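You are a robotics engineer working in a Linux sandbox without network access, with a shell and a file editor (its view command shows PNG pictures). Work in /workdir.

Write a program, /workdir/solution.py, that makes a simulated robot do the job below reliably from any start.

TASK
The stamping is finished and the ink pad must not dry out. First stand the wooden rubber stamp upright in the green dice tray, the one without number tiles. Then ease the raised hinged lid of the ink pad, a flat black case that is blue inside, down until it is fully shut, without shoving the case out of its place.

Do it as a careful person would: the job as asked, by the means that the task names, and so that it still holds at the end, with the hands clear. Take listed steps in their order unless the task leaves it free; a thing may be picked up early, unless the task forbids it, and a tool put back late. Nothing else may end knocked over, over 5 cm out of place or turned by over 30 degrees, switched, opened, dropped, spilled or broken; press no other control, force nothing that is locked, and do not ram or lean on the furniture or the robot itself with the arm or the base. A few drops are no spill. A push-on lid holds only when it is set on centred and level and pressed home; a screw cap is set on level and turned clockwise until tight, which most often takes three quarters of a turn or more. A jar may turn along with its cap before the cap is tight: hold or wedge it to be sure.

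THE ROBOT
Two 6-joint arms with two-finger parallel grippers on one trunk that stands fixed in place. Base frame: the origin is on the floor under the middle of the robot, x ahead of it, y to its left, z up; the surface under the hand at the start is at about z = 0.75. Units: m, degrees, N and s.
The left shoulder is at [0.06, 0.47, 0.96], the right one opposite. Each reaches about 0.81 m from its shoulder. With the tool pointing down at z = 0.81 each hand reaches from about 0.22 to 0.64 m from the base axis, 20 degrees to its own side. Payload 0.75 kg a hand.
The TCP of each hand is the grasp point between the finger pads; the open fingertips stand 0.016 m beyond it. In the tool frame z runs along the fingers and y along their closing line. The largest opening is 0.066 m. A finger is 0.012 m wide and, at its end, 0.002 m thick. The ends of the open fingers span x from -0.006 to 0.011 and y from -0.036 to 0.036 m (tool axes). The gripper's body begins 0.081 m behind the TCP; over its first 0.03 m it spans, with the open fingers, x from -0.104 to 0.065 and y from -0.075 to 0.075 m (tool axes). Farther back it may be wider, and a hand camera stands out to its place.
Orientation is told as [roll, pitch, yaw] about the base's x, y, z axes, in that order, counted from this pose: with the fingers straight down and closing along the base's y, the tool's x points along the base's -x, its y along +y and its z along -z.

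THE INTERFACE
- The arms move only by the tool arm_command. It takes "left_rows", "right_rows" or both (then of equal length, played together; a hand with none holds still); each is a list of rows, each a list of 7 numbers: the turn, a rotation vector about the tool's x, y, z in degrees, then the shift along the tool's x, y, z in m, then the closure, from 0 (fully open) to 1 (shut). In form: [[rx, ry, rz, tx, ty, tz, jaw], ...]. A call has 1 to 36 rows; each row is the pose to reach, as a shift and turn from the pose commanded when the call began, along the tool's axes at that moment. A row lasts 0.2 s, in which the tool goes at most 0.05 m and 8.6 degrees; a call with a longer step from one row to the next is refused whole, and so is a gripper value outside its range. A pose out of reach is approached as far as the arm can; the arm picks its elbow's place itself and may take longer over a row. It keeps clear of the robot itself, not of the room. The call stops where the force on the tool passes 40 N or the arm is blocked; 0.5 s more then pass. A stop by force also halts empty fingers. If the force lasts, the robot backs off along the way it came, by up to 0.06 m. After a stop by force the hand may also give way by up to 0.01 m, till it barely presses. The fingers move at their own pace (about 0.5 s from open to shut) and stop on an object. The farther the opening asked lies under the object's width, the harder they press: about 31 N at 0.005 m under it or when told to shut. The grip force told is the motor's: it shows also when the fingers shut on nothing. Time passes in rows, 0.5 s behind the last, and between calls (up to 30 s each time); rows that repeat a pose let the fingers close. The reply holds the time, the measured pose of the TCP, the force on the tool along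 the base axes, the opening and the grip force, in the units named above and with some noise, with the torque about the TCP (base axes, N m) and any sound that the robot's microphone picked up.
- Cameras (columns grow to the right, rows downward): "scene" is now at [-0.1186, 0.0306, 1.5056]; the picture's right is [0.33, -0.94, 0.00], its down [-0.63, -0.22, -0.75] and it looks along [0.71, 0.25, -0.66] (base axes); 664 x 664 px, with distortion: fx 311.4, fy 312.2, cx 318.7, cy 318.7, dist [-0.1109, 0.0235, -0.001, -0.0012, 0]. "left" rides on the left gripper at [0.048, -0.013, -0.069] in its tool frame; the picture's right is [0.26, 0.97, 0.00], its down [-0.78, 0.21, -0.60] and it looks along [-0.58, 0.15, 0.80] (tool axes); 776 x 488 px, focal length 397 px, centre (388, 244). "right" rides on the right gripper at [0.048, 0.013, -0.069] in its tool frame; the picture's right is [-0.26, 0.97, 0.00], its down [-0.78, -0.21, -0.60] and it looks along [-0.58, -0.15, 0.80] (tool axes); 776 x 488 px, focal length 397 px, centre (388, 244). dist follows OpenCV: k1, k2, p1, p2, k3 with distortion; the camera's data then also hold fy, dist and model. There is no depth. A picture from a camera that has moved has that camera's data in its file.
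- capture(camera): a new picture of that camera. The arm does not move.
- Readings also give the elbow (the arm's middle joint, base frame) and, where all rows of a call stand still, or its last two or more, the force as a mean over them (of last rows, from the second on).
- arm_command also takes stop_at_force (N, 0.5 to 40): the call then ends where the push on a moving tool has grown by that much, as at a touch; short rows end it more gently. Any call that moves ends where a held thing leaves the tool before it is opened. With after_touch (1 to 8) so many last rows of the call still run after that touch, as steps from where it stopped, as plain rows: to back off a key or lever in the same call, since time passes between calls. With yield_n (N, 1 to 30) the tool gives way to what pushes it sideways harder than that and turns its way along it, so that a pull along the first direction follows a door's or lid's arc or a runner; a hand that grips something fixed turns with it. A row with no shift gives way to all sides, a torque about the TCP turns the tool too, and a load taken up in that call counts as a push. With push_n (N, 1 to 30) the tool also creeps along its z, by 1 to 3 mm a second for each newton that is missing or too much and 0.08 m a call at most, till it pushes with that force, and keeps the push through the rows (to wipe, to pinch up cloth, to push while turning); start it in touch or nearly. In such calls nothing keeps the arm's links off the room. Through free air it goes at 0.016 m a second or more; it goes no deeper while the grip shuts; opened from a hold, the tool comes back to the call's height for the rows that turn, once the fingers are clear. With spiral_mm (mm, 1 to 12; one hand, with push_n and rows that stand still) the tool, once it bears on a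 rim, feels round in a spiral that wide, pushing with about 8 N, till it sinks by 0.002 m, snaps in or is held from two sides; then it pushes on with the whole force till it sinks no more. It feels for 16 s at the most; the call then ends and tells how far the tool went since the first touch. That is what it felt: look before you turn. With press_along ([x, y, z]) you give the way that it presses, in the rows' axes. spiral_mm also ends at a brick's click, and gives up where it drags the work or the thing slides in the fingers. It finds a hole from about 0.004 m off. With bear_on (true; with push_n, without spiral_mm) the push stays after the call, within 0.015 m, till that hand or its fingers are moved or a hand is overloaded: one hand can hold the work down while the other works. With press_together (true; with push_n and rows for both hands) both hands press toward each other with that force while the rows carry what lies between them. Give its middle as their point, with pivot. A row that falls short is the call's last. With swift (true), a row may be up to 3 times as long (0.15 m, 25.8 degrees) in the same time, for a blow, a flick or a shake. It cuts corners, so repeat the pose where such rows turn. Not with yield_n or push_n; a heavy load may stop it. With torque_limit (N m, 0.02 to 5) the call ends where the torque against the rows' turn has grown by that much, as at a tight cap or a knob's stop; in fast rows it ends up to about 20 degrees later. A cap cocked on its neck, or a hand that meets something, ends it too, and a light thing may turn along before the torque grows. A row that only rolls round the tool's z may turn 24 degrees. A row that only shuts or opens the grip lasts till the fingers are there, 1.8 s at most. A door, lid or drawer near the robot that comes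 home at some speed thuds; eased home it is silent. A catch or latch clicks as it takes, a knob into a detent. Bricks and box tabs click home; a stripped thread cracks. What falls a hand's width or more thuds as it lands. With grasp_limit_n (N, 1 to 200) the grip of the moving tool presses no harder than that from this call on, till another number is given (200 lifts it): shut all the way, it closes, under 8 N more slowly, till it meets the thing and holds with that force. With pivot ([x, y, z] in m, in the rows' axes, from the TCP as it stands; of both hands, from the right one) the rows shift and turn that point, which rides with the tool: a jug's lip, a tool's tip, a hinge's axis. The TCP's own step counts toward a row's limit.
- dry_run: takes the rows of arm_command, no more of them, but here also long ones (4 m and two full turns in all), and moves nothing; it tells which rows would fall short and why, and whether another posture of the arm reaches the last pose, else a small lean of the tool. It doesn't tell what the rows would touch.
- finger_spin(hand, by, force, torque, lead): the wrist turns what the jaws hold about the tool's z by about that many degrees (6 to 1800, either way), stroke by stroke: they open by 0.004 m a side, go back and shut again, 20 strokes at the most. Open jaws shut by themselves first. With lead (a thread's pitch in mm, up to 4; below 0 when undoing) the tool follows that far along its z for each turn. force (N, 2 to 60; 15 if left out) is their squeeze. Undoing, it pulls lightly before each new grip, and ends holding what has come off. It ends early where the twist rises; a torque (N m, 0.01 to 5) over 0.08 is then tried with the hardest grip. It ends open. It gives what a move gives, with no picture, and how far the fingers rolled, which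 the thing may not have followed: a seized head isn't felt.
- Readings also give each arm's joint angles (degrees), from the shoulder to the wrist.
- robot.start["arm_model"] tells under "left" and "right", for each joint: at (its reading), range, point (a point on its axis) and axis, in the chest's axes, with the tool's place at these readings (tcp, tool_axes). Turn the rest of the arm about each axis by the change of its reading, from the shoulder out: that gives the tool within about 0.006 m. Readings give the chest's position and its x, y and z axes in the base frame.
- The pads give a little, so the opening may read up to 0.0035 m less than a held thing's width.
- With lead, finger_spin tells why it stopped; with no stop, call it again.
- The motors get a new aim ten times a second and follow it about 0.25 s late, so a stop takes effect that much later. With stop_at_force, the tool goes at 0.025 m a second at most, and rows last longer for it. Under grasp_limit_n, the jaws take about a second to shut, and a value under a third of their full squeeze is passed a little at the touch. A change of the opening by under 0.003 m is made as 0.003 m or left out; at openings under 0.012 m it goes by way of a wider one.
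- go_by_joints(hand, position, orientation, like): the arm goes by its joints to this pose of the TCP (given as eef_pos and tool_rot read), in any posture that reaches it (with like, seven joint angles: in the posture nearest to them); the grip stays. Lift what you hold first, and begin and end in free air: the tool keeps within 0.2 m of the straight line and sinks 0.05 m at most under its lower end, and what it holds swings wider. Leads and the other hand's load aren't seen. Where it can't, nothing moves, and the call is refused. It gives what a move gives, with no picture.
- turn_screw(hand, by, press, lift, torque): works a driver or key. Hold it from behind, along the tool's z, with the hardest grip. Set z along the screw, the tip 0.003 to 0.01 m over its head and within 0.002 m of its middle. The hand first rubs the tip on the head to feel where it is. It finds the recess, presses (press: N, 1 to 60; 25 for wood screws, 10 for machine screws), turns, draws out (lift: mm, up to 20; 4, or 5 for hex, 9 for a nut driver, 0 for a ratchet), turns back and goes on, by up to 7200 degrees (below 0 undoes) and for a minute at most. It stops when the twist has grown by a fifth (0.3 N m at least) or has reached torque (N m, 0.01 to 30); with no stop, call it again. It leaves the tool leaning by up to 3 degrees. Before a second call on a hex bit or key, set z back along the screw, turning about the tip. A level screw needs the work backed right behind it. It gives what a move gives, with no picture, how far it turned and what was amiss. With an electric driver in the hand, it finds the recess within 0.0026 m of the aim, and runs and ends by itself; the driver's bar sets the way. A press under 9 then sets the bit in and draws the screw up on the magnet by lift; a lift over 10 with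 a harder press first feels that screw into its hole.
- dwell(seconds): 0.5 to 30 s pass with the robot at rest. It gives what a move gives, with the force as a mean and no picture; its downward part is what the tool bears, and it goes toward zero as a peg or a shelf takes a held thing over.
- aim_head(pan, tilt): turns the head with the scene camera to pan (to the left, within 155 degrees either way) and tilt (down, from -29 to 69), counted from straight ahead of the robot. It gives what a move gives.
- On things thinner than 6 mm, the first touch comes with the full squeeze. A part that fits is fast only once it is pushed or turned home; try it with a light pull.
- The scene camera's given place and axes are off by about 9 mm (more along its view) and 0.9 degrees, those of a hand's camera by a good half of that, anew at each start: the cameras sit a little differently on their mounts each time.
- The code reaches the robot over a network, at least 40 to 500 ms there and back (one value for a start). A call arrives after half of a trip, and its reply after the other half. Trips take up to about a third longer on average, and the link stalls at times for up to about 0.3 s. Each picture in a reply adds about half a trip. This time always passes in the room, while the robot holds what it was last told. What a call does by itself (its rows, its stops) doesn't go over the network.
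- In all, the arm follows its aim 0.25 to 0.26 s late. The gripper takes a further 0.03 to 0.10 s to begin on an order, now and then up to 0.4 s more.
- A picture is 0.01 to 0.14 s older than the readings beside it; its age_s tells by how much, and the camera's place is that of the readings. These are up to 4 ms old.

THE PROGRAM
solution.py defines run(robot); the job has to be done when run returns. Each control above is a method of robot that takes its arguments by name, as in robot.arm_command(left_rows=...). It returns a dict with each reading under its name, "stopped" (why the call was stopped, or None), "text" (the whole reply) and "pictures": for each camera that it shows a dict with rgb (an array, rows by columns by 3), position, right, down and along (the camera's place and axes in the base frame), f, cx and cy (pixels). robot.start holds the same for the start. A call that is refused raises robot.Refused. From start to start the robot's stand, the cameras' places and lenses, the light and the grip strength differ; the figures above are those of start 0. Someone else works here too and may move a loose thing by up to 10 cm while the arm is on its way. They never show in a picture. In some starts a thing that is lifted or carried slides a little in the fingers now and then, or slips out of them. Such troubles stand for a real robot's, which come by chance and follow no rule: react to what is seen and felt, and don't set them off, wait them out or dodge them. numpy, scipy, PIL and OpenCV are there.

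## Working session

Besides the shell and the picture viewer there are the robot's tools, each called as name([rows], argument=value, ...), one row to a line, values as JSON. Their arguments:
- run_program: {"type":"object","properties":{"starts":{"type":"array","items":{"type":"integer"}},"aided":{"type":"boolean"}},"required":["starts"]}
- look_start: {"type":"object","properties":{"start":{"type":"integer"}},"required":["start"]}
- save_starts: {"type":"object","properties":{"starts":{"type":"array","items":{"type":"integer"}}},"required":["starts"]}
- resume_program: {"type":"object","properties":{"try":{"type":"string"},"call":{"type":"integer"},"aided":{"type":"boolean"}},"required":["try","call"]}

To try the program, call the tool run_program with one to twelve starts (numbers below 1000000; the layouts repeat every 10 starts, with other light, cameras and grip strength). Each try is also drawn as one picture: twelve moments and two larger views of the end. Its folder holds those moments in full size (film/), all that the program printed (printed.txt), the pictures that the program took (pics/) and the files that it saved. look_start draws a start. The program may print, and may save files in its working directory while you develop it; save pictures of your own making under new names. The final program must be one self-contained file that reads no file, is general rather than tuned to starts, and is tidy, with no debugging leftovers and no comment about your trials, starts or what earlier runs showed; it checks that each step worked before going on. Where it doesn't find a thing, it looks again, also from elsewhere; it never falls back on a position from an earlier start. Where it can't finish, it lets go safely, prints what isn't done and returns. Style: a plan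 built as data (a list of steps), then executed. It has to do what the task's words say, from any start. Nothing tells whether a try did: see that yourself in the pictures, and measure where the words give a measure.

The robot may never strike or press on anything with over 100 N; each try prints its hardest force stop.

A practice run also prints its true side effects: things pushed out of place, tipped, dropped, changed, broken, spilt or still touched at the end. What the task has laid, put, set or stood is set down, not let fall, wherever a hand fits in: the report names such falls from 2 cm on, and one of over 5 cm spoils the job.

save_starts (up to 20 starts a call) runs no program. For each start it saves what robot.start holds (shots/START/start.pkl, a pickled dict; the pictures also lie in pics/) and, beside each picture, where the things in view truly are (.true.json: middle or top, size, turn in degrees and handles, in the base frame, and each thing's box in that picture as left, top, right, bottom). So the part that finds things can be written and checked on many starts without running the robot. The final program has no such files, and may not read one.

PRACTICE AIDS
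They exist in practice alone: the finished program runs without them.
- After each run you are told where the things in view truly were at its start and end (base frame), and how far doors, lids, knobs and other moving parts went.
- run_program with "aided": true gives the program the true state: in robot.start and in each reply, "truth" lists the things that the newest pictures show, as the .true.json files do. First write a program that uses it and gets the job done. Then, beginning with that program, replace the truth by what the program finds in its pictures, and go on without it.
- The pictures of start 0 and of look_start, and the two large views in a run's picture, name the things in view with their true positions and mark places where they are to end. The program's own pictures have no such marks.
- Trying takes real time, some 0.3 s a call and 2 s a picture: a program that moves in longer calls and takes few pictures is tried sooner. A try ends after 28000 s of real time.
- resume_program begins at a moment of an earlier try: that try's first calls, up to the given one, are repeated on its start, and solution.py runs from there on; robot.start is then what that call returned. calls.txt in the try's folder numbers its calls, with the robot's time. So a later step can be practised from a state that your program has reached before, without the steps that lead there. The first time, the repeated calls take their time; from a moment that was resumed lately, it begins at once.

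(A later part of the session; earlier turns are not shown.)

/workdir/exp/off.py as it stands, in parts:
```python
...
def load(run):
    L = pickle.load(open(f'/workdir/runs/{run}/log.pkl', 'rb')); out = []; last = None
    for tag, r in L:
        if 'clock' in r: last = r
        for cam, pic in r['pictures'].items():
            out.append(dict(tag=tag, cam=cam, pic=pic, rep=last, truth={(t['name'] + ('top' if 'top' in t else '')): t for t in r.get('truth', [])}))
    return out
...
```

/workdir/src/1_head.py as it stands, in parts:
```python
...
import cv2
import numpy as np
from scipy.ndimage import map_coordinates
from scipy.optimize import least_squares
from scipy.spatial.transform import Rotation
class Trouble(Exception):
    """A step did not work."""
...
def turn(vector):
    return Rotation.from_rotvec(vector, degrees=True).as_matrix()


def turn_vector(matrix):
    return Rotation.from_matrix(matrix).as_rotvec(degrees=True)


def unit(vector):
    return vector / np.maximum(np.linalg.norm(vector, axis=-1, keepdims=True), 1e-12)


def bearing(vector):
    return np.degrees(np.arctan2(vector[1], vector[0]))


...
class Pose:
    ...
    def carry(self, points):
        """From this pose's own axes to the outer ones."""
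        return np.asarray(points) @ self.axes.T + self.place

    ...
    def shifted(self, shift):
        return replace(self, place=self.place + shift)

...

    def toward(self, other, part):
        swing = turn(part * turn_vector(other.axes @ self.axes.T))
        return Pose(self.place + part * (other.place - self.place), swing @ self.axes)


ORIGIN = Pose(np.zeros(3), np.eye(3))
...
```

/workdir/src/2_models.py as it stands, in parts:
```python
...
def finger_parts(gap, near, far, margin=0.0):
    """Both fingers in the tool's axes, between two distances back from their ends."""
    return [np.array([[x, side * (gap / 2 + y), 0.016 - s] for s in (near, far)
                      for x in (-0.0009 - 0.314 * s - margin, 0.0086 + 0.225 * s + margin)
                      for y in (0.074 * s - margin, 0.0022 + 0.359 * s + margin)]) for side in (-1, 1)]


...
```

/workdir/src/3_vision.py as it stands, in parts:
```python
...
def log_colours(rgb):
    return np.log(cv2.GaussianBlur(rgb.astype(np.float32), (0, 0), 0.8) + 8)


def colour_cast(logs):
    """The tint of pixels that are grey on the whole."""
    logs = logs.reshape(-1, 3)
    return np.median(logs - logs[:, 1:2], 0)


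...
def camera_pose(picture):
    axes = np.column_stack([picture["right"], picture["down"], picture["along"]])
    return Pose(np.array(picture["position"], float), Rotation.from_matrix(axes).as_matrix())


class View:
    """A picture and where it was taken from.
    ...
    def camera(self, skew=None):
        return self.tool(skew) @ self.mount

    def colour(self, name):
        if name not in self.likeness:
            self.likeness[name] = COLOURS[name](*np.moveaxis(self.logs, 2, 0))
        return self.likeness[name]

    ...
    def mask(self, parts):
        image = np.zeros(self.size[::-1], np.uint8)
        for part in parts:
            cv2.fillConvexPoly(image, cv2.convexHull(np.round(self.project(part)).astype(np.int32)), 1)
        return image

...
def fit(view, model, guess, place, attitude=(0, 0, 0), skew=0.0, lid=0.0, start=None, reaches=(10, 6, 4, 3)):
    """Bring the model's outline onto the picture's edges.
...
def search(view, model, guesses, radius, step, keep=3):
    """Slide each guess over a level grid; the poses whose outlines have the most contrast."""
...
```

```bash
cd /workdir && cat exp/e7.py; cat > a14.py <<'E'
import pickle, numpy as np, sys
np.set_printoptions(precision=2, suppress=True, linewidth=170)
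L = pickle.load(open(f'runs/009_start{sys.argv[1]}/loop.pkl','rb'))
for i,(c,qc,qm,p,pc) in enumerate(L):
    if i%int(sys.argv[2])==0 or i>75: print(i,'%.1f'%c, '%.1f'%(qc[0]-L[0][1][0]), np.array(qm)-qc, (np.array(p)-pc)*1e3)
E
python3 a14.py 0 2
```

```text
def run(robot):
    b = Bot(robot); h = 'right'; k = Kin(robot.start, h)
    import io, contextlib
    out = []
    with contextlib.redirect_stdout(io.StringIO()):
        b.move('left', [.3, .42, 1.05])
        R = Rot.from_euler('x', 28, degrees=True).as_matrix() @ R0
        b.move(h, [.37, -.14, .90], R, hold=3)
        q0 = k.ik(*b.cmd[h], np.delete(b.last['right_joint angles'], 2))
        last = 0
        tri = list(np.arange(0, 3, .2)) + list(np.arange(3, -3, -.2)) + list(np.arange(-3, 3, .2)) + list(np.arange(3, -3, -1.)) + list(np.arange(-3, 3.1, 1.))
        for a in tri:
            poses = [k.fk(q0 + (last + (a - last) * s))[:2] for s in (1/3, 2/3, 1)]
            r = b.path(h, poses); last = a
            out.append((r['clock'], q0 + a, np.delete(r['right_joint angles'], 2), r['right_eef_pos'], b.cmd[h][0]))
    pickle.dump(out, open('loop.pkl', 'wb'))
0 6.4 0.0 [-0.01 -0.46 -0.47 -0.11  0.27  0.31] [1.4 1.5 5.8]
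2 8.8 0.4 [-0.11 -0.66 -0.17  0.29  0.27 -0.39] [1.44 0.78 5.99]
4 11.2 0.8 [-0.31 -0.66 -0.37  0.29  0.07 -0.69] [4.02 1.17 7.49]
6 13.6 1.2 [-0.11 -0.76 -0.27 -0.01  0.17 -0.29] [2.24 0.85 6.88]
8 16.0 1.6 [-0.11 -0.66 -0.47 -0.11  0.07 -0.09] [3.4  1.63 6.97]
10 18.4 2.0 [-0.11 -0.66 -0.47 -0.21 -0.03  0.11] [3.89 1.81 6.86]
12 21.0 2.4 [-0.11 -0.76 -0.27 -0.01 -0.13  0.01] [3.   1.29 7.15]
14 23.4 2.8 [-0.21 -0.76 -0.27  0.19 -0.03 -0.29] [3.15 1.46 7.13]
16 25.8 2.8 [-0.01 -0.56 -0.17  0.19  0.27 -0.09] [0.65 1.16 4.93]
18 28.2 2.4 [ 0.09 -0.16  0.13 -0.01  0.47  0.11] [-2.5  -0.21  0.45]
20 30.6 2.0 [-0.01  0.24  0.03 -0.21  0.67  0.31] [-2.51 -1.19 -2.14]
22 33.0 1.6 [ 0.09  0.64  0.33 -0.01  0.17  0.31] [-3.5  -1.27 -6.23]
24 35.4 1.2 [-0.11  0.94  0.13 -0.01  0.57 -0.09] [-3.26 -2.15 -7.92]
26 37.8 0.8 [-0.21  1.34  0.23  0.19  0.57 -0.29] [ -3.28  -2.73 -11.21]
28 40.2 0.4 [-0.01  1.24  0.13  0.09  0.47 -0.09] [ -3.76  -1.52 -10.41]
30 42.6 0.0 [ 0.09  1.34  0.03 -0.11  0.47  0.11] [ -3.5  -1.2 -10.8]
32 45.2 -0.4 [-0.01  1.14  0.23  0.19  0.27  0.01] [ -2.99  -0.98 -10.29]
34 47.6 -0.8 [-0.01  1.14  0.33  0.39  0.27 -0.09] [ -3.64  -0.87 -10.48]
36 50.0 -1.2 [-0.01  1.34  0.23  0.19  0.77  0.01] [ -4.23  -1.55 -11.97]
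38 52.5 -1.6 [-0.21  1.34  0.33  0.39  0.47 -0.29] [ -3.16  -2.43 -12.56]
40 54.9 -2.0 [-0.01  1.24  0.13  0.29  0.67 -0.19] [ -3.84  -1.02 -11.65]
42 57.3 -2.4 [-0.11  1.24  0.13  0.59  0.57 -0.49] [ -2.86  -0.7  -10.93]
44 59.8 -2.8 [-0.11  1.14  0.03  0.09  0.57 -0.19] [ -2.5   -1.18 -10.8 ]
46 62.3 -2.8 [-0.31  0.94 -0.17  0.29  0.27 -0.39] [ 0.8  -1.08 -7.1 ]
48 64.7 -2.4 [-0.21  0.44 -0.27  0.19  0.17  0.01] [ 1.64 -0.5  -2.43]
50 67.1 -2.0 [-0.21  0.04 -0.37 -0.11  0.17 -0.09] [ 2.16 -0.32  1.25]
52 69.5 -1.6 [-0.21 -0.36 -0.47 -0.21  0.17 -0.19] [ 2.94 -0.23  4.84]
54 71.9 -1.2 [-0.31 -0.66 -0.37  0.09  0.37 -0.49] [ 2.97 -0.45  7.63]
56 74.3 -0.8 [-0.11 -0.96 -0.37 -0.41  0.17  0.41] [ 2.26 -0.07  8.42]
58 76.8 -0.4 [-0.21 -0.86 -0.37 -0.11  0.17 -0.19] [2.41 0.22 7.91]
60 79.2 0.0 [-0.31 -0.76 -0.37  0.19  0.17 -0.29] [3.7 0.5 8.4]
62 81.6 0.4 [-0.21 -0.86 -0.37 -0.11  0.17  0.01] [2.94 0.78 8.29]
64 84.0 0.8 [-0.21 -0.86 -0.47 -0.31  0.17  0.21] [3.62 0.77 8.39]
66 86.4 1.2 [-0.21 -0.96 -0.37 -0.41  0.27  0.41] [ 3.04 -0.05  8.28]
68 88.8 1.6 [-0.21 -0.76 -0.37 -0.21  0.37  0.31] [2.8  0.03 7.07]
70 91.2 2.0 [-0.11 -0.96 -0.27 -0.41  0.27  0.61] [2.59 0.31 7.96]
72 93.7 2.4 [-0.21 -0.96 -0.47 -0.31  0.27  0.11] [3.7  0.69 8.55]
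74 96.2 2.8 [-0.41 -0.96 -0.37 -0.01  0.37 -0.29] [3.95 0.36 8.83]
76 98.6 2.0 [-0.11  0.04  0.33  0.29  0.77  0.01] [-3.41 -1.89 -1.84]
77 99.8 1.0 [-0.01  1.04  0.23 -0.21  0.87  0.31] [-4.77 -2.7  -9.4 ]
78 101.0 0.0 [-0.01  1.04  0.43 -0.11  0.77  0.31] [ -5.3  -3.  -10.9]
79 102.4 -1.0 [-0.01  0.94  0.33 -0.01  0.67  0.11] [ -4.94  -2.27 -10.02]
80 103.7 -2.0 [-0.01  1.14  0.23 -0.11  0.77  0.31] [ -3.64  -2.02 -10.95]
81 104.9 -3.0 [-0.11  1.24  0.13  0.29  0.87  0.11] [ -3.85  -1.24 -11.78]
82 106.1 -2.0 [-0.41  0.14 -0.37  0.09  0.17 -0.29] [ 3.06 -0.92  1.05]
83 107.3 -1.0 [-0.31 -0.86 -0.47 -0.11  0.37  0.01] [ 3.46 -0.87  9.08]
84 108.5 0.0 [-0.31 -0.86 -0.67 -0.01  0.27  0.01] [4.6 0.6 9.6]
85 109.7 1.0 [-0.21 -0.96 -0.47 -0.11  0.07  0.21] [3.93 0.8  9.4 ]
86 110.9 2.0 [-0.41 -0.86 -0.77 -0.11  0.57 -0.19] [5.19 0.91 9.66]
87 112.1 3.0 [-0.51 -0.86 -0.67 -0.11  0.47 -0.49] [5.53 0.53 9.19]
```

```bash
cd /workdir && python3 a14.py 1 4; python3 a14.py 8 4; python3 - <<'E'
import pickle
s=pickle.load(open('shots/0/start.pkl','rb'))
print(s['arm_model']['right'])
E
```

```text
0 6.7 0.0 [-0.11 -0.42 -0.29 -0.5  -0.04  0.4 ] [ 2.8 -0.8  4.4]
4 11.7 0.8 [-0.01 -0.82 -0.19 -0.8  -0.24  0.5 ] [ 3.32 -0.23  6.38]
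8 16.7 1.6 [-0.21 -0.82 -0.29 -0.7  -0.34  0.1 ] [4.69 0.03 6.87]
12 21.6 2.4 [-0.11 -0.72 -0.49 -0.9  -0.24  0.3 ] [5.   0.19 6.84]
16 26.6 2.8 [ 0.09 -0.42 -0.29 -0.6  -0.04  0.2 ] [1.64 0.37 4.03]
20 31.6 2.0 [-0.01  0.38  0.31 -0.4   0.26  0.1 ] [-2.52 -2.49 -4.44]
24 36.5 1.2 [-0.01  1.18  0.31 -0.5   0.26  0.1 ] [ -3.46  -3.95 -10.92]
28 41.6 0.4 [ 0.09  1.28  0.31 -0.6   0.26  0.1 ] [ -3.66  -3.02 -12.21]
32 46.7 -0.4 [ 0.09  1.38  0.31 -0.5   0.36  0.3 ] [ -4.09  -2.68 -12.89]
36 51.6 -1.2 [ 0.09  1.38  0.21 -0.7   0.46  0.5 ] [ -3.43  -2.65 -12.97]
40 56.7 -2.0 [ 0.09  1.28  0.41 -0.4   0.36  0.3 ] [ -3.74  -2.32 -13.14]
44 61.6 -2.8 [ 0.09  1.28  0.31 -0.5   0.46  0.3 ] [ -3.7   -1.89 -13.4 ]
48 66.6 -2.4 [-0.11  0.48 -0.29 -0.6  -0.04  0.3 ] [ 2.45 -1.3  -2.92]
52 71.5 -1.6 [-0.11 -0.32 -0.49 -0.9   0.06  0.2 ] [ 3.24 -0.84  4.84]
56 76.5 -0.8 [-0.21 -0.82 -0.29 -0.8   0.06  0.3 ] [ 3.07 -1.57  7.42]
60 81.5 0.0 [-0.21 -0.92 -0.39 -0.8  -0.14  0.3 ] [ 4.6 -0.5  8.8]
64 86.6 0.8 [-0.21 -0.92 -0.29 -0.7  -0.04  0.1 ] [ 4.02 -1.13  8.08]
68 91.5 1.6 [-0.21 -0.82 -0.49 -0.8   0.06  0.4 ] [ 4.69 -0.47  7.77]
72 96.5 2.4 [-0.21 -0.72 -0.49 -1.    0.26  0.4 ] [ 4.4  -0.91  6.64]
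76 101.5 2.0 [ 0.09  0.28  0.31 -0.8   0.76  0.7 ] [-4.12 -3.79 -3.94]
77 102.8 1.0 [ 0.09  1.08  0.21 -0.9   0.66  0.7 ] [ -4.58  -3.5  -10.91]
78 104.0 0.0 [-0.01  0.98  0.51 -0.5   0.56  0.4 ] [ -4.6  -4.2 -11.2]
79 105.2 -1.0 [ 0.19  1.08  0.41 -0.5   0.46  0.6 ] [ -4.74  -2.57 -11.42]
80 106.5 -2.0 [ 0.09  1.18  0.41 -0.5   0.36  0.6 ] [ -4.14  -2.32 -12.74]
81 107.7 -3.0 [ 0.19  1.08  0.31 -0.9   0.66  0.9 ] [ -4.24  -2.24 -12.37]
82 109.0 -2.0 [-0.31 -0.02 -0.49 -0.7   0.26  0.2 ] [ 3.36 -1.82  1.86]
83 110.2 -1.0 [-0.41 -1.02 -0.29 -0.7   0.16  0.1 ] [ 3.96 -2.17  9.08]
84 111.5 0.0 [-0.21 -1.02 -0.49 -0.9  -0.04  0.4 ] [ 4.8 -0.9  9.9]
85 112.7 1.0 [-0.11 -1.02 -0.49 -1.    0.06  0.5 ] [ 4.62 -0.2   9.89]
86 114.0 2.0 [-0.11 -0.92 -0.59 -1.1  -0.04  0.6 ] [5.28 0.31 8.36]
87 115.3 3.0 [-0.21 -0.92 -0.49 -0.7  -0.14  0.1 ] [5.42 0.14 7.88]
0 6.6 0.0 [ 0.31 -0.68 -0.13 -0.01 -0.05  0.14] [-0.2  2.3  6.1]
4 11.6 0.8 [-0.09 -0.68 -0.23  0.19 -0.05 -0.26] [2.62 1.46 6.59]
8 16.7 1.6 [-0.19 -0.68 -0.23 -0.01  0.05  0.34] [2.8  0.52 6.07]
12 22.2 2.4 [-0.19 -0.68 -0.23  0.29 -0.15 -0.16] [3.62 1.47 6.75]
16 27.2 2.8 [ 0.11 -0.58 -0.13  0.09  0.25 -0.06] [-0.24  1.54  5.14]
20 32.3 2.0 [ 0.01  0.22  0.17  0.29  0.45 -0.06] [-2.8  -0.71 -2.43]
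24 37.4 1.2 [ 0.11  1.02  0.27  0.39  0.45 -0.16] [-4.55 -1.26 -8.82]
28 42.5 0.4 [-0.09  1.22  0.17  0.59  0.55 -0.16] [ -3.56  -1.02 -10.11]
32 47.5 -0.4 [ 0.21  1.22  0.07 -0.01  0.65  0.44] [ -4.19  -0.58 -10.09]
36 52.6 -1.2 [-0.09  1.22  0.37  0.59  0.75 -0.26] [ -4.93  -1.44 -11.48]
40 57.7 -2.0 [ 0.01  1.22  0.27  0.69  0.35 -0.26] [ -3.65  -0.2  -11.25]
44 63.0 -2.8 [-0.09  1.02  0.47  0.39  0.55 -0.26] [ -3.61  -1.86 -11.51]
48 68.0 -2.4 [-0.29  0.42 -0.23 -0.11  0.25 -0.06] [ 2.54 -1.38 -2.34]
52 73.3 -1.6 [-0.29 -0.38 -0.33 -0.41  0.05  0.14] [ 3.33 -0.82  4.63]
56 78.5 -0.8 [-0.29 -0.88  0.17  0.39 -0.05 -0.46] [ 2.06 -0.76  6.41]
60 83.6 0.0 [-0.39 -0.88 -0.33  0.29  0.15 -0.26] [ 3.8 -0.3  8.8]
64 88.6 0.8 [-0.29 -0.88 -0.33 -0.11  0.25  0.24] [3.12 0.06 7.99]
68 93.7 1.6 [-0.39 -0.98 -0.43  0.09  0.15 -0.26] [4.7  0.62 9.57]
72 98.8 2.4 [-0.19 -1.08 -0.43 -0.21  0.15  0.24] [3.82 0.77 9.45]
76 103.9 2.0 [0.01 0.12 0.37 0.19 0.75 0.14] [-4.3  -1.71 -2.53]
77 105.2 1.0 [0.01 0.92 0.47 0.19 0.55 0.04] [-5.47 -2.31 -9.3 ]
78 106.4 0.0 [ 0.01  0.92  0.57  0.49  0.65 -0.36] [-5.6 -2.2 -9.9]
79 107.7 -1.0 [0.01 1.12 0.17 0.09 0.95 0.34] [ -4.54  -1.56 -10.42]
80 109.0 -2.0 [ 0.01  1.02  0.17 -0.01  1.05  0.44] [ -4.95  -1.9  -10.75]
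81 110.2 -3.0 [-0.09  1.12  0.27  0.29  0.75 -0.16] [ -3.96  -1.31 -11.59]
82 111.5 -2.0 [-0.39  0.12 -0.33 -0.01  0.25 -0.46] [ 3.15 -1.2   1.25]
83 112.8 -1.0 [-0.39 -0.78 -0.63  0.09  0.25 -0.16] [4.76 0.54 9.88]
84 114.1 0.0 [-0.19 -0.88 -0.63 -0.21  0.15  0.24] [ 4.2  1.1 10. ]
85 115.4 1.0 [-0.39 -0.98 -0.03  0.29  0.05 -0.36] [ 3.13 -0.21  8.1 ]
86 116.9 2.0 [-0.39 -0.98 -0.23  0.09  0.35 -0.06] [ 3.3  -0.01  8.77]
87 118.2 3.0 [-0.19 -1.08 -0.43 -0.31  0.05 -0.06] [5.25 1.01 9.5 ]
{'at': [50.32, 7.98, 0.0, 83.7, 0.07, 89.04, 50.17], 'range': [[-175.0, 175.0], [-104.0, 70.0], [0.0, 0.0], [2.0, 178.0], [-175.0, 175.0], [-105.0, 126.0], [-175.0, 175.0]], 'point': [[0.06, -0.47, -0.0481], [0.06, -0.47, 0.0], [0.06, -0.47, 0.0], [0.1242, -0.3926, 0.2888], [0.2519, -0.2387, 0.283], [0.3157, -0.1618, 0.2801], [0.3148, -0.1627, 0.1754]], 'axis': [[0.0, 0.0, 1.0], [-0.7696, 0.6385, 0.0], [0.0, 0.0, 0.0], [-0.7696, 0.6385, 0.0], [0.6382, 0.7693, -0.0292], [-0.7696, 0.6385, 0.0012], [-0.0088, -0.0088, -0.9999]], 'slides': [False, False, False, False, False, False, False], 'tcp': [0.314, -0.1635, 0.0804], 'tool_axes': [[-1.0, -0.0018, 0.008], [-0.0019, 1.0, -0.0088], [-0.008, -0.0088, -0.9999]]}
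```

```bash
cd /workdir && cp -r src src_v1 && python3 - <<'E'
import re
p='src/1_head.py'; s=open(p).read()
s=s.replace('''    def toward(self, other, part):
        swing = turn(part * turn_vector(other.axes @ self.axes.T))
        return Pose(self.place + part * (other.place - self.place), swing @ self.axes)
''','''    def twist_to(self, other):
        """The shift and the turn that lead to the other pose, in the outer axes."""
        return np.r_[other.place - self.place, turn_vector(other.axes @ self.axes.T)]

    def twisted(self, twist):
        return Pose(self.place + twist[:3], turn(twist[3:]) @ self.axes)

    def way_through(self, waypoints, stride, swing):
        """Poses along straight lines, no farther apart than that shift and that turn."""
        poses = []
        for start, end in zip([self, *waypoints], waypoints):
            twist = start.twist_to(end)
            count = int(np.ceil(max(norm(twist[:3]) / stride, norm(twist[3:]) / swing, 1)))
            poses += [start.twisted(twist * k / count) for k in range(1, count + 1)]
        return poses
''')
s=s.replace("import numpy as np\n","import numpy as np\nfrom numpy.linalg import norm\n").replace("np.linalg.norm(","norm(")
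open(p,'w').write(s)
p='src/3_vision.py'; s=open(p).read(); s=s.replace("np.linalg.norm(","norm("); open(p,'w').write(s)
E
cat > src/4_arm.py <<'E'
# ---------------------------------------------------------------- the arm

FINGERS_DOWN = np.diag([-1.0, 1.0, -1.0])
SHOULDERS = {"left": np.array([0.06, 0.47, 0.96]), "right": np.array([0.06, -0.47, 0.96])}
WRIST = np.array([0, 0, -0.2])  # in the tool's axes
WRIST_REACH = 0.57
ROW_TIME = 0.2
ROWS_A_CALL = 36
TURN_A_ROW = 5.0
PLAY = np.array([0.12, 1.0, 0, 0.3, 0, 0.2, 0])  # about how far each joint's command leads before friction yields


def leaning(heading, lean, roll=0.0):
    """Tool axes with the fingers pointing down and leaning toward that heading."""
    return turn(heading * Z) @ turn(-lean * Y) @ turn(roll * Z) @ FINGERS_DOWN


class Arm:
    """One arm and its camera. Poses have the places that the arm reads and true attitudes."""

    def __init__(self, robot, side):
        self.robot, self.side = robot, side
        self.shoulder = SHOULDERS[side]
        self.reading = robot.start
        self.commanded = self.measured
        self.leads = {1: PLAY, -1: -PLAY}  # by the way that a joint turns
        self.gap = WIDEST
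        self.skew = np.eye(3)
        self.told_mount = self.measured.inverse @ camera_pose(robot.start["pictures"][side])
        self.mount = self.told_mount
        self.cast = 0.0

    def read(self, name):
        return self.reading[f"{self.side}_{name}"]

    @property
    def measured(self):
        axes = Rotation.from_euler("xyz", self.read("tool_rot"), degrees=True).as_matrix() @ FINGERS_DOWN
        return Pose(np.array(self.read("eef_pos"), float), axes)

    @property
    def pose(self):
        """Where the hand is."""
        return Pose(self.measured.place, self.skew @ self.measured.axes)

    @property
    def aim(self):
        """Where the hand was last told to go."""
        return Pose(self.commanded.place, self.skew @ self.commanded.axes)

    def as_read(self, pose):
        return Pose(pose.place, self.skew.T @ pose.axes)

    def heading_to(self, place):
        return bearing(place - self.shoulder)

    def easiest(self, poses):
        """The first pose that is well within reach, or else the nearest one."""
        return min(poses, key=lambda pose: max(norm(pose.carry(WRIST) - self.shoulder), WRIST_REACH))

    def jacobian(self):
        """The TCP's shift and turn for one degree of each joint."""
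        model = self.robot.start["arm_model"][self.side]
        link = Pose(np.array(self.robot.start["chest position"]), np.array(self.robot.start["chest axes"]).T)
        columns = []
        for at, point, axis, angle in zip(model["at"], model["point"], model["axis"], self.read("joint angles")):
            along, swing = link.axes @ axis, turn((angle - at) * np.array(axis))
            columns.append([*np.radians(np.cross(along, self.measured.place - link.carry(point))), *along])
            link = link @ Pose(point - swing @ point, swing)
        return np.array(columns).T

    def send(self, poses):
        for first in range(0, len(poses), ROWS_A_CALL):
            part = poses[first:first + ROWS_A_CALL]
            changes = [self.commanded.inverse @ pose for pose in part]
            rows = np.array([[*turn_vector(change.axes), *change.place, 1 - self.gap / WIDEST] for change in changes])
            self.reading = self.robot.arm_command(**{f"{self.side}_rows": rows.tolist()})
            self.commanded = part[-1]
            if self.reading["stopped"] or "out of reach" in self.reading["text"]:
                self.commanded = self.measured
                raise Trouble(f"the arm stopped: {self.reading['stopped'] or 'out of reach'}")

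    def move(self, *waypoints, speed=0.1, hold=0):
        """A plain move, which may end a centimetre or two off."""
        poses = self.commanded.way_through([self.as_read(pose) for pose in waypoints], speed * ROW_TIME, TURN_A_ROW)
        self.send(poses + poses[-1:] * hold)

    def nudge(self, goal, speed):
        """A short, exact move: each joint is given the lead that it needs, and that lead is learnt."""
        start, goal, jacobian = self.measured, self.as_read(goal), self.jacobian()
        to_joints = np.linalg.pinv(jacobian, rcond=1e-4)
        change, lead = to_joints @ start.twist_to(goal), to_joints @ start.twist_to(self.commanded)
        ways = np.sign(change) * (np.abs(change) > 0.04) * (PLAY > 0)
        needed = np.select([ways == way for way in self.leads], list(self.leads.values()), lead)
        taut = self.commanded.way_through([start.twisted(jacobian @ needed)], 0.008, 1.0)
        self.send(taut + taut[-1].way_through([goal.twisted(jacobian @ needed)], speed * ROW_TIME, 1.5))
        lead = to_joints @ self.measured.twist_to(self.commanded)
        self.leads = {way: np.where(ways == way, lead, known) for way, known in self.leads.items()}

    def glide(self, *waypoints, speed, stride=0.01, within=None):
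        """Follow straight lines closely, and go on correcting the end till it is within that distance."""
        for pose in self.pose.way_through(waypoints, stride, TURN_A_ROW):
            self.nudge(pose, speed)
        for _ in range(4):
            if within and norm(self.pose.place - waypoints[-1].place) > within:
                self.nudge(waypoints[-1], min(speed, 0.005))

    def set_gap(self, gap):
        self.gap = gap
        self.send([self.commanded] * 4)

    def picture(self):
        return self.robot.capture(camera=self.side)["pictures"][self.side]

    def look(self, held_parts=()):
        picture = self.picture()
        return View(picture, camera_pose(picture) @ self.told_mount.inverse, self.mount, self.skew, self.cast,
                    [*finger_parts(self.read("gripper_width"), 0, 0.06), *held_parts])

    def viewpoint(self, target, distance, heading):
        """A pose from which the camera has the target in its clear view above the fingers."""
        outward = self.heading_to(target)
        sight = self.mount.carry(distance * unit(np.array([0, -0.24, 1])))
        attitudes = [leaning(outward, lean, heading - outward) for lean in (0, 10, 20, 30, 40)]
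        return self.easiest([Pose(target - axes @ sight, axes) for axes in attitudes])

    def calibrate(self, pictures):
        """Find how the camera really sits, and its tint, from the open fingers in these pictures."""
        view = View(pictures[0], ORIGIN, self.told_mount)
        on_fingers = view.mask(finger_parts(WIDEST, 0.012, 0.05, -0.003)) > 0
        cast = colour_cast(np.vstack([log_colours(picture["rgb"])[on_fingers] for picture in pictures]))
        view.likeness["grey"] = np.mean([View(picture, cast=cast).colour("grey") for picture in pictures], 0)
        depths = [ORIGIN.shifted(depth * Z) for depth in np.linspace(-0.014, 0.014, 15)]
        matches = [fit(view, fingertips, ORIGIN, place=0.005, attitude=0.3, start=start, reaches=(8, 5, 3))
                   for start in search(view, fingertips, depths, radius=0.012, step=0.001)]
        best = max(matches, key=lambda match: match.support)
        if best.support < 0.75:
            raise Trouble("the fingers do not stand out in the hand camera's pictures")
        self.mount, self.cast = best.pose.inverse @ self.told_mount, cast


E
cat exp/off.py; ls runs; ls runs/008_start0 runs/008_start0/pics | head -50; cat runs/008_start0/dbg.txt | cut -c1-170 | head -40
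```

```text
import pickle,glob,sys,time
for f in sorted(glob.glob('/workdir/src/[123]_*.py')): exec(open(f).read())
np.set_printoptions(precision=4, suppress=True, linewidth=170)
DOWN=np.diag([-1.,1,-1])
def toolR(rpy): return Rotation.from_euler('xyz', rpy, degrees=True).as_matrix() @ DOWN
def load(run):
    L = pickle.load(open(f'/workdir/runs/{run}/log.pkl', 'rb')); out = []; last = None
    for tag, r in L:
        if 'clock' in r: last = r
        for cam, pic in r['pictures'].items():
            out.append(dict(tag=tag, cam=cam, pic=pic, rep=last, truth={(t['name'] + ('top' if 'top' in t else '')): t for t in r.get('truth', [])}))
    return out
def draw(view, model, pose, skew=None, im=None, rgb=None):
    v=view.skewed(view.skew if skew is None else skew)
    if im is None: im=(255*(rgb/255.)**.7).astype(np.uint8).copy()
    for layer,c in zip(model(pose),[(255,255,0),(0,255,255),(255,0,255)]):
        o=trace(v,layer)
        for p in v.project(o.points(layer)): cv2.circle(im,(int(p[0]*16),int(p[1]*16)),12,c,-1,cv2.LINE_AA,4)
    return im
def show(ims,cols=2,scale=.8,name='view/m.png'):
    ims=list(ims)
    while len(ims)%cols: ims.append(ims[0]*0)
    M=np.vstack([np.hstack(ims[i:i+cols]) for i in range(0,len(ims),cols)])
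    cv2.imwrite('/workdir/'+name, cv2.resize(M[...,::-1],None,fx=scale,fy=scale,interpolation=cv2.INTER_AREA if scale<1 else cv2.INTER_CUBIC))
def load2(run): return pickle.load(open(f'/workdir/runs/{run}/log2.pkl','rb'))
def unpack(pic): return dict(pic, rgb=cv2.imdecode(pic['rgb'],-1))
def meas(rep,h='right'): return Pose(np.array(rep[h+'_eef_pos']),toolR(rep[h+'_tool_rot']))
002_start3
003_start3
004_start3
005_start3
006_start0
006_start1
006_start2
006_start4
006_start5
006_start6
007_start10
007_start11
007_start12
007_start13
007_start14
007_start15
007_start16
007_start7
007_start8
007_start9
008_start0
008_start1
009_start0
009_start1
009_start8
runs/008_start0:
calls.txt
dbg.txt
film
film.png
log2.pkl
pics
printed.txt
solution.py

runs/008_start0/pics:
000_left.json
000_left.png
000_right.json
000_right.png
000_scene.json
000_scene.png
005_scene.json
005_scene.png
007_scene.json
007_scene.png
010_right.json
010_right.png
014_right.json
014_right.png
017_right.json
017_right.png
029_right.json
029_right.png
046_right.json
046_right.png
063_right.json
063_right.png
072_right.json
072_right.png
079_right.json
079_right.png
083_scene.json
083_scene.png
120_right.json
120_right.png
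142_right.json
142_right.png
151_right.json
151_right.png
185_right.json
185_right.png
198_right.json
198_right.png
205_right.json
== move the arms out of the view 0.0 [0.37, -0.04, 0.801] 0
== find the tray and the ink pad 6.9 [0.37, -0.04, 0.801] 0
  pad_in OK sup 0.92 n 59 off [ 3.4 -8.3  0. ] rot [0.  0.  1.5] skew [0. 0. 0.] lid 113.4 111.3 others [0.92, 0.41]
== calibrate the hand camera 9.5 [0.37, -0.04, 0.801] 0
  mount [ 3.9  2.6 -5.7] [ 3.2  0.  -2.5] tray [412.2 170.9 756. ] [0.4, 0.17, 0.756]
== measure the ink pad 19.5 [0.37, -0.04, 0.801] 0
  locate_pad OK sup 0.82 n 253 off [ 2.8 -3.2 -2. ] rot [0.  0.  0.9] skew [-1.  -1.9  4.2] lid 111.7 111.3 others [0.82, 0.82, 0.82, 0.82]
== find the stamp 32.3 [0.37, -0.04, 0.801] 0
  locate_stamp OK sup 1.00 n 63 off [ 2.   0.4 -3. ] rot [  -1.1   -2.2 -179.1] skew [-1.  -1.9  4.2] lid 0.0 111.3 others [1.0, 0.78, 1.0, 1.0]
== grip the stamp 53.9 [0.37, -0.04, 0.801] 0
  locate_stamp OK sup 0.83 n 94 off [ 5.1 -4.5 -1.3] rot [  -2.9   -0.4 -177.9] skew [-1.  -1.9  4.2] lid 0.0 111.3 others [0.83, 0.83, 0.83]
  locate_stamp OK sup 0.83 n 121 off [ 6.1 -5.1 -1.4] rot [  -2.8   -1.5 -178.3] skew [-1.  -1.9  4.2] lid 0.0 111.3 others [0.83, 0.83, 0.83]
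  locate_stamp OK sup 0.95 n 159 off [ 6.2 -5.5 -1.3] rot [  -2.9   -1.6 -178.7] skew [-1.  -1.9  4.2] lid 0.0 111.3 others [0.95, 0.95, 0.95]
== carry the stamp over the tray 97.8 [0.371, -0.041, 0.801] 0
== stand the stamp in the tray 106.0 [0.383, 0.154, 0.89] 4
== see that the stamp stands in the tray 145.8 [0.383, 0.16, 0.795] 0
  locate_stamp OK sup 1.00 n 65 off [ 1.7 -1.9 -1.9] rot [0.1 0.7 9.1] skew [-1.  -1.9  4.2] lid 0.0 111.3 others [0.98, 1.0, 1.0, 0.91]
== find the lid 155.9 [0.383, 0.16, 0.795] 0
    arm_c 157.1 lid 111.3 [0.37, -0.04, 0.756] 0.0 [0.3692, 0.1236, 0.9188] 0.0659
    arm_c 160.3 lid 111.3 [0.37, -0.04, 0.756] 0.0 [0.3483, -0.0197, 0.8925] 0.0659
    arm_c 161.4 lid 111.3 [0.37, -0.04, 0.756] 0.0 [0.3492, -0.0195, 0.886] 0.0659
    dwell 163.0 lid 111.3 [0.37, -0.04, 0.756] 0.0 [0.3492, -0.0197, 0.8859] 0.0659
    arm_c 164.8 lid 111.3 [0.37, -0.04, 0.756] 0.0 [0.3468, -0.0218, 0.8875] 0.0659
    dwell 166.4 lid 111.3 [0.37, -0.04, 0.756] 0.0 [0.3469, -0.0217, 0.888] 0.0659
    dwell 168.0 lid 111.3 [0.37, -0.04, 0.756] 0.0 [0.3472, -0.0215, 0.8885] 0.0659
    dwell 169.6 lid 111.3 [0.37, -0.04, 0.756] 0.0 [0.3473, -0.0214, 0.889] 0.0659
    dwell 171.2 lid 111.3 [0.37, -0.04, 0.756] 0.0 [0.3473, -0.0216, 0.8897] 0.0659
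    dwell 172.8 lid 111.3 [0.37, -0.04, 0.756] 0.0 [0.3475, -0.0215, 0.8901] 0.0659
    dwell 174.4 lid 111.3 [0.37, -0.04, 0.756] 0.0 [0.3474, -0.0214, 0.8904] 0.0659
    dwell 176.0 lid 111.3 [0.37, -0.04, 0.756] 0.0 [0.3474, -0.0213, 0.8908] 0.0659
    dwell 177.6 lid 111.3 [0.37, -0.04, 0.756] 0.0 [0.3476, -0.0214, 0.8913] 0.0659
    arm_c 178.8 lid 111.3 [0.37, -0.04, 0.756] 0.0 [0.3491, -0.0203, 0.8947] 0.0659
    dwell 180.3 lid 111.3 [0.37, -0.04, 0.756] 0.0 [0.349, -0.0203, 0.895] 0.0659
    dwell 181.9 lid 111.3 [0.37, -0.04, 0.756] 0.0 [0.3489, -0.0203, 0.8953] 0.0659
    dwell 183.5 lid 111.3 [0.37, -0.04, 0.756] 0.0 [0.3489, -0.0202, 0.8957] 0.0659
    dwell 185.1 lid 111.3 [0.37, -0.04, 0.756] 0.0 [0.3489, -0.0202, 0.8959] 0.0659
  locate_pad OK sup 1.00 n 334 off [ 2.4 -2.5 -1.7] rot [0.  0.  0.9] skew [-0.7 -1.8  4.2] lid 111.5 111.3 others [1.0, 1.0, 1.0, 0.68]
== put a finger on each side of the lid 185.1 [0.383, 0.16, 0.795] 0
    arm_c 187.8 lid 111.3 [0.37, -0.04, 0.756] 0.0 [0.3767, 0.0282, 0.8909] 0.0659
    dwell 189.4 lid 111.3 [0.37, -0.04, 0.756] 0.0 [0.3768, 0.0286, 0.8909] 0.0659
```

```bash
cd /workdir && python3 - <<'E'
import cv2, numpy as np
ims=[cv2.imread(f'shots/{s}/pics/000_scene.png') if True else None for s in (4,11)]
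import glob; print(glob.glob('shots/4/*'), glob.glob('shots/4/pics/*'))
ims=[cv2.imread(sorted(glob.glob(f'shots/{s}/pics/*scene.png'))[0]) for s in (4,11)]
cv2.imwrite('view/m.png', np.hstack(ims))
E
```

```text
['shots/4/start.pkl', 'shots/4/pics'] ['shots/4/pics/000_scene.png', 'shots/4/pics/000_left.json', 'shots/4/pics/000_left.png', 'shots/4/pics/000_scene.json', 'shots/4/pics/000_scene.true.json', 'shots/4/pics/000_right.true.json', 'shots/4/pics/000_right.png', 'shots/4/pics/000_left.true.json', 'shots/4/pics/000_right.json']
```

View /workdir/view/m.png

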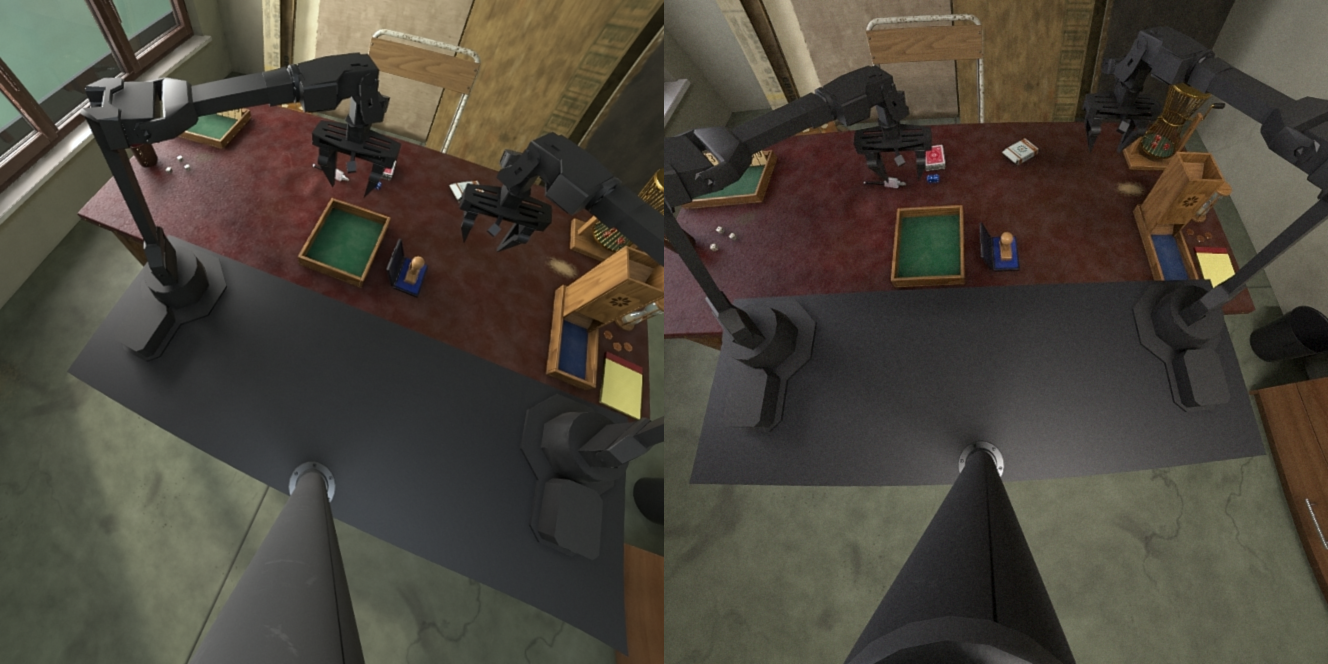

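```bash
cd /workdir && cat a11.py; python3 - <<'E'
import cv2, numpy as np, glob
ims=[cv2.imread(f'runs/008_start{s}/pics/005_scene.png')[60:360,0:420] for s in (0,1)]
print([glob.glob(f'runs/006_start{s}/pics/*scene.png') for s in (2,4)])
cv2.imwrite('view/m.png', cv2.resize(np.hstack(ims),None,fx=1.8,fy=1.8,interpolation=cv2.INTER_CUBIC))
E
cat shots/4/pics/000_scene.true.json | python3 -c "
import json,sys
d=json.load(sys.stdin)
for t in (d if isinstance(d,list) else d.get('things',d)): print({k:v for k,v in t.items() if k!='box'})" | cut -c1-170
```

```text
exec(open('exp/off.py').read()); exec(open('src/4_arm.py').read()); exec(open('src/5_job.py').read())
pics=[(s,[d for d in load(f'006_start{s}') if d['tag']=='survey'][0]['pic']) for s in (0,1,2,4,5,6)]+[(s,pickle.load(open(f'shots/{s}/start.pkl','rb'))['pictures']['scene']) for s in range(20)]
for s,p in pics:
    v=View(p,cast=colour_cast(log_colours(p['rgb']))); t=Job.tray_in(v); q=Job.pad_in(v)
    print(s,[(np.round(x.place[:2],2),has_tiles(v,x)) for x in patches(v,'green',.756,TRAY_FLOOR)], t and round(bearing(t.axes[:,0])), '|', len(patches(v,'blue',.759,(.102,.063))), q and (np.round(q.place[:2],3),round(bearing(q.axes[:,0])),round(q.lid)))
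[['runs/006_start2/pics/036_scene.png', 'runs/006_start2/pics/000_scene.png', 'runs/006_start2/pics/003_scene.png'], ['runs/006_start4/pics/000_scene.png', 'runs/006_start4/pics/037_scene.png', 'runs/006_start4/pics/003_scene.png']]
{'name': 'rubber stamp', 'centre': [0.37, -0.04, 0.801], 'size': [0.062, 0.032, 0.078], 'yaw': 0.0, 'tilt': 0, 'foot_top_z': [0.762, 0.84], 'handles': [[0.37, -0.04, 0.82
{'name': 'dice tray', 'top': [0.4, 0.17, 0.756], 'size': [0.2, 0.15], 'yaw': -2.0}
{'name': 'ink pad lid', 'centre': [0.37, 0.014, 0.792], 'handles': [[0.37, 0.028, 0.828]], 'moves': 'turns', 'axis': [-1.0, 0.0, 0.0], 'pivot': [0.37, -0.004, 0.759], 'no
{'name': 'ink pad', 'centre': [0.37, -0.04, 0.756], 'size': [0.11, 0.072, 0.012], 'yaw': 0.0, 'tilt': 0, 'foot_top_z': [0.75, 0.762]}
{'name': 'dice tray', 'centre': [0.4, 0.17, 0.769], 'size': [0.24, 0.19, 0.038], 'yaw': 0.0, 'tilt': 0, 'foot_top_z': [0.75, 0.788]}
{'name': 'dice tower', 'centre': [0.38, -0.51, 0.865], 'size': [0.112, 0.27, 0.23], 'yaw': -90.0, 'tilt': 0, 'foot_top_z': [0.75, 0.98]}
{'name': 'blue die', 'centre': [0.661, 0.177, 0.759], 'size': [0.018, 0.018, 0.018], 'yaw': -83.0, 'tilt': 0, 'foot_top_z': [0.75, 0.768]}
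{'name': 'blue die', 'centre': [0.662, 0.158, 0.759], 'size': [0.018, 0.018, 0.018], 'yaw': -86.0, 'tilt': 0, 'foot_top_z': [0.75, 0.768]}
```

View /workdir/view/m.png

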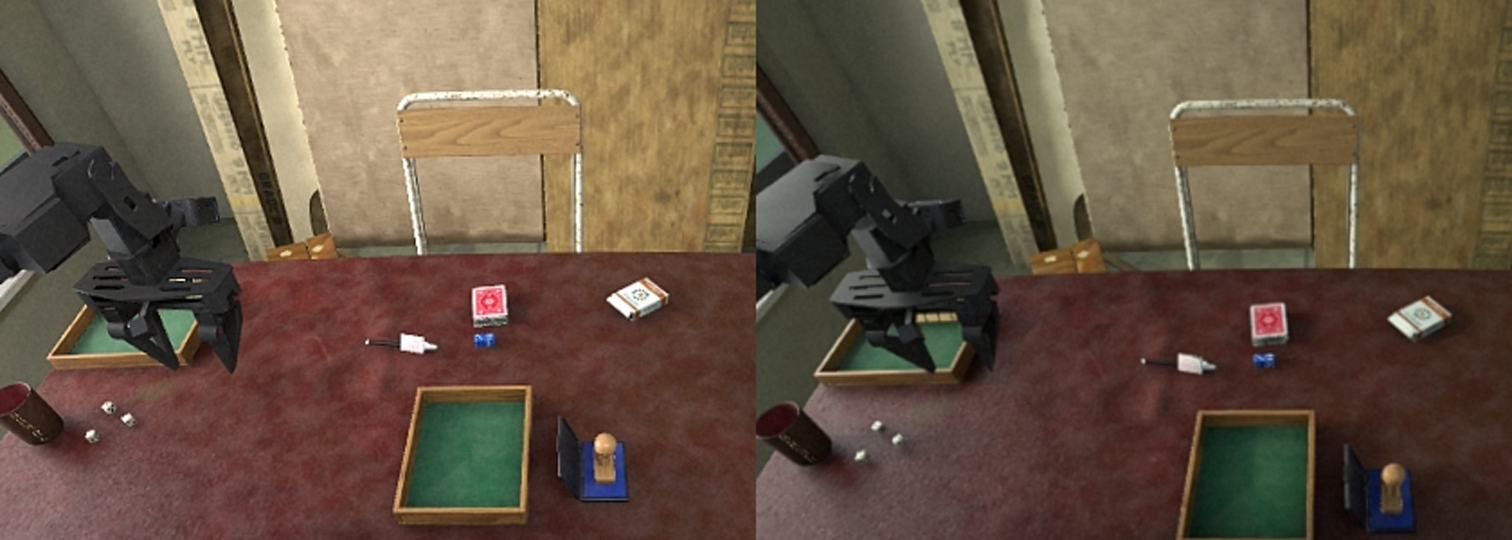

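```bash
cd /workdir && python3 - <<'E'
import cv2, numpy as np, glob, json
tiles=[]
for s in range(20):
    d=json.load(open(f'shots/{s}/pics/000_scene.true.json')); d=d if isinstance(d,list) else d.get('things',d)
    for t in d:
        if 'shut' in t['name'] and 'centre' in t and 'size' in t:
            if s<4: print(s,{k:v for k,v in t.items()})
            l,tp,r,b=t['box']; im=cv2.imread(f'shots/{s}/pics/000_scene.png'); im=cv2.copyMakeBorder(im,80,80,80,80,0)
            cx,cy=int((l+r)/2)+80,int((tp+b)/2)+80
            c=cv2.resize(im[cy-40:cy+40,cx-60:cx+60],None,fx=3,fy=3,interpolation=cv2.INTER_CUBIC); cv2.putText(c,str(s),(5,20),0,.7,(255,255,0),2); tiles.append(c); break
print(len(tiles))
tiles=tiles[:12]
while len(tiles)%4: tiles.append(tiles[0]*0)
cv2.imwrite('view/m.png', np.vstack([np.hstack(tiles[i:i+4]) for i in range(0,len(tiles),4)]))
E
python3 a11.py | cut -c1-150
```

```text
0Traceback (most recent call last):
  File "<stdin>", line 14, in <module>
    return _nx.concatenate(arrs, 0, dtype=dtype, casting=casting)
           ~~~~~~~~~~~~~~~^^^^^^^^^^^^^^^^^^^^^^^^^^^^^^^^^^^^^^^
ValueError: need at least one array to concatenate
Traceback (most recent call last):
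  File "/workdir/a11.py", line 4, in <module>
    v=View(p,cast=colour_cast(log_colours(p['rgb']))); t=Job.tray_in(v); q=Job.pad_in(v)
                                                         ~~~~~~~~~~~^^^
TypeError: Job.tray_in() missing 1 required positional argument: 'view'
```

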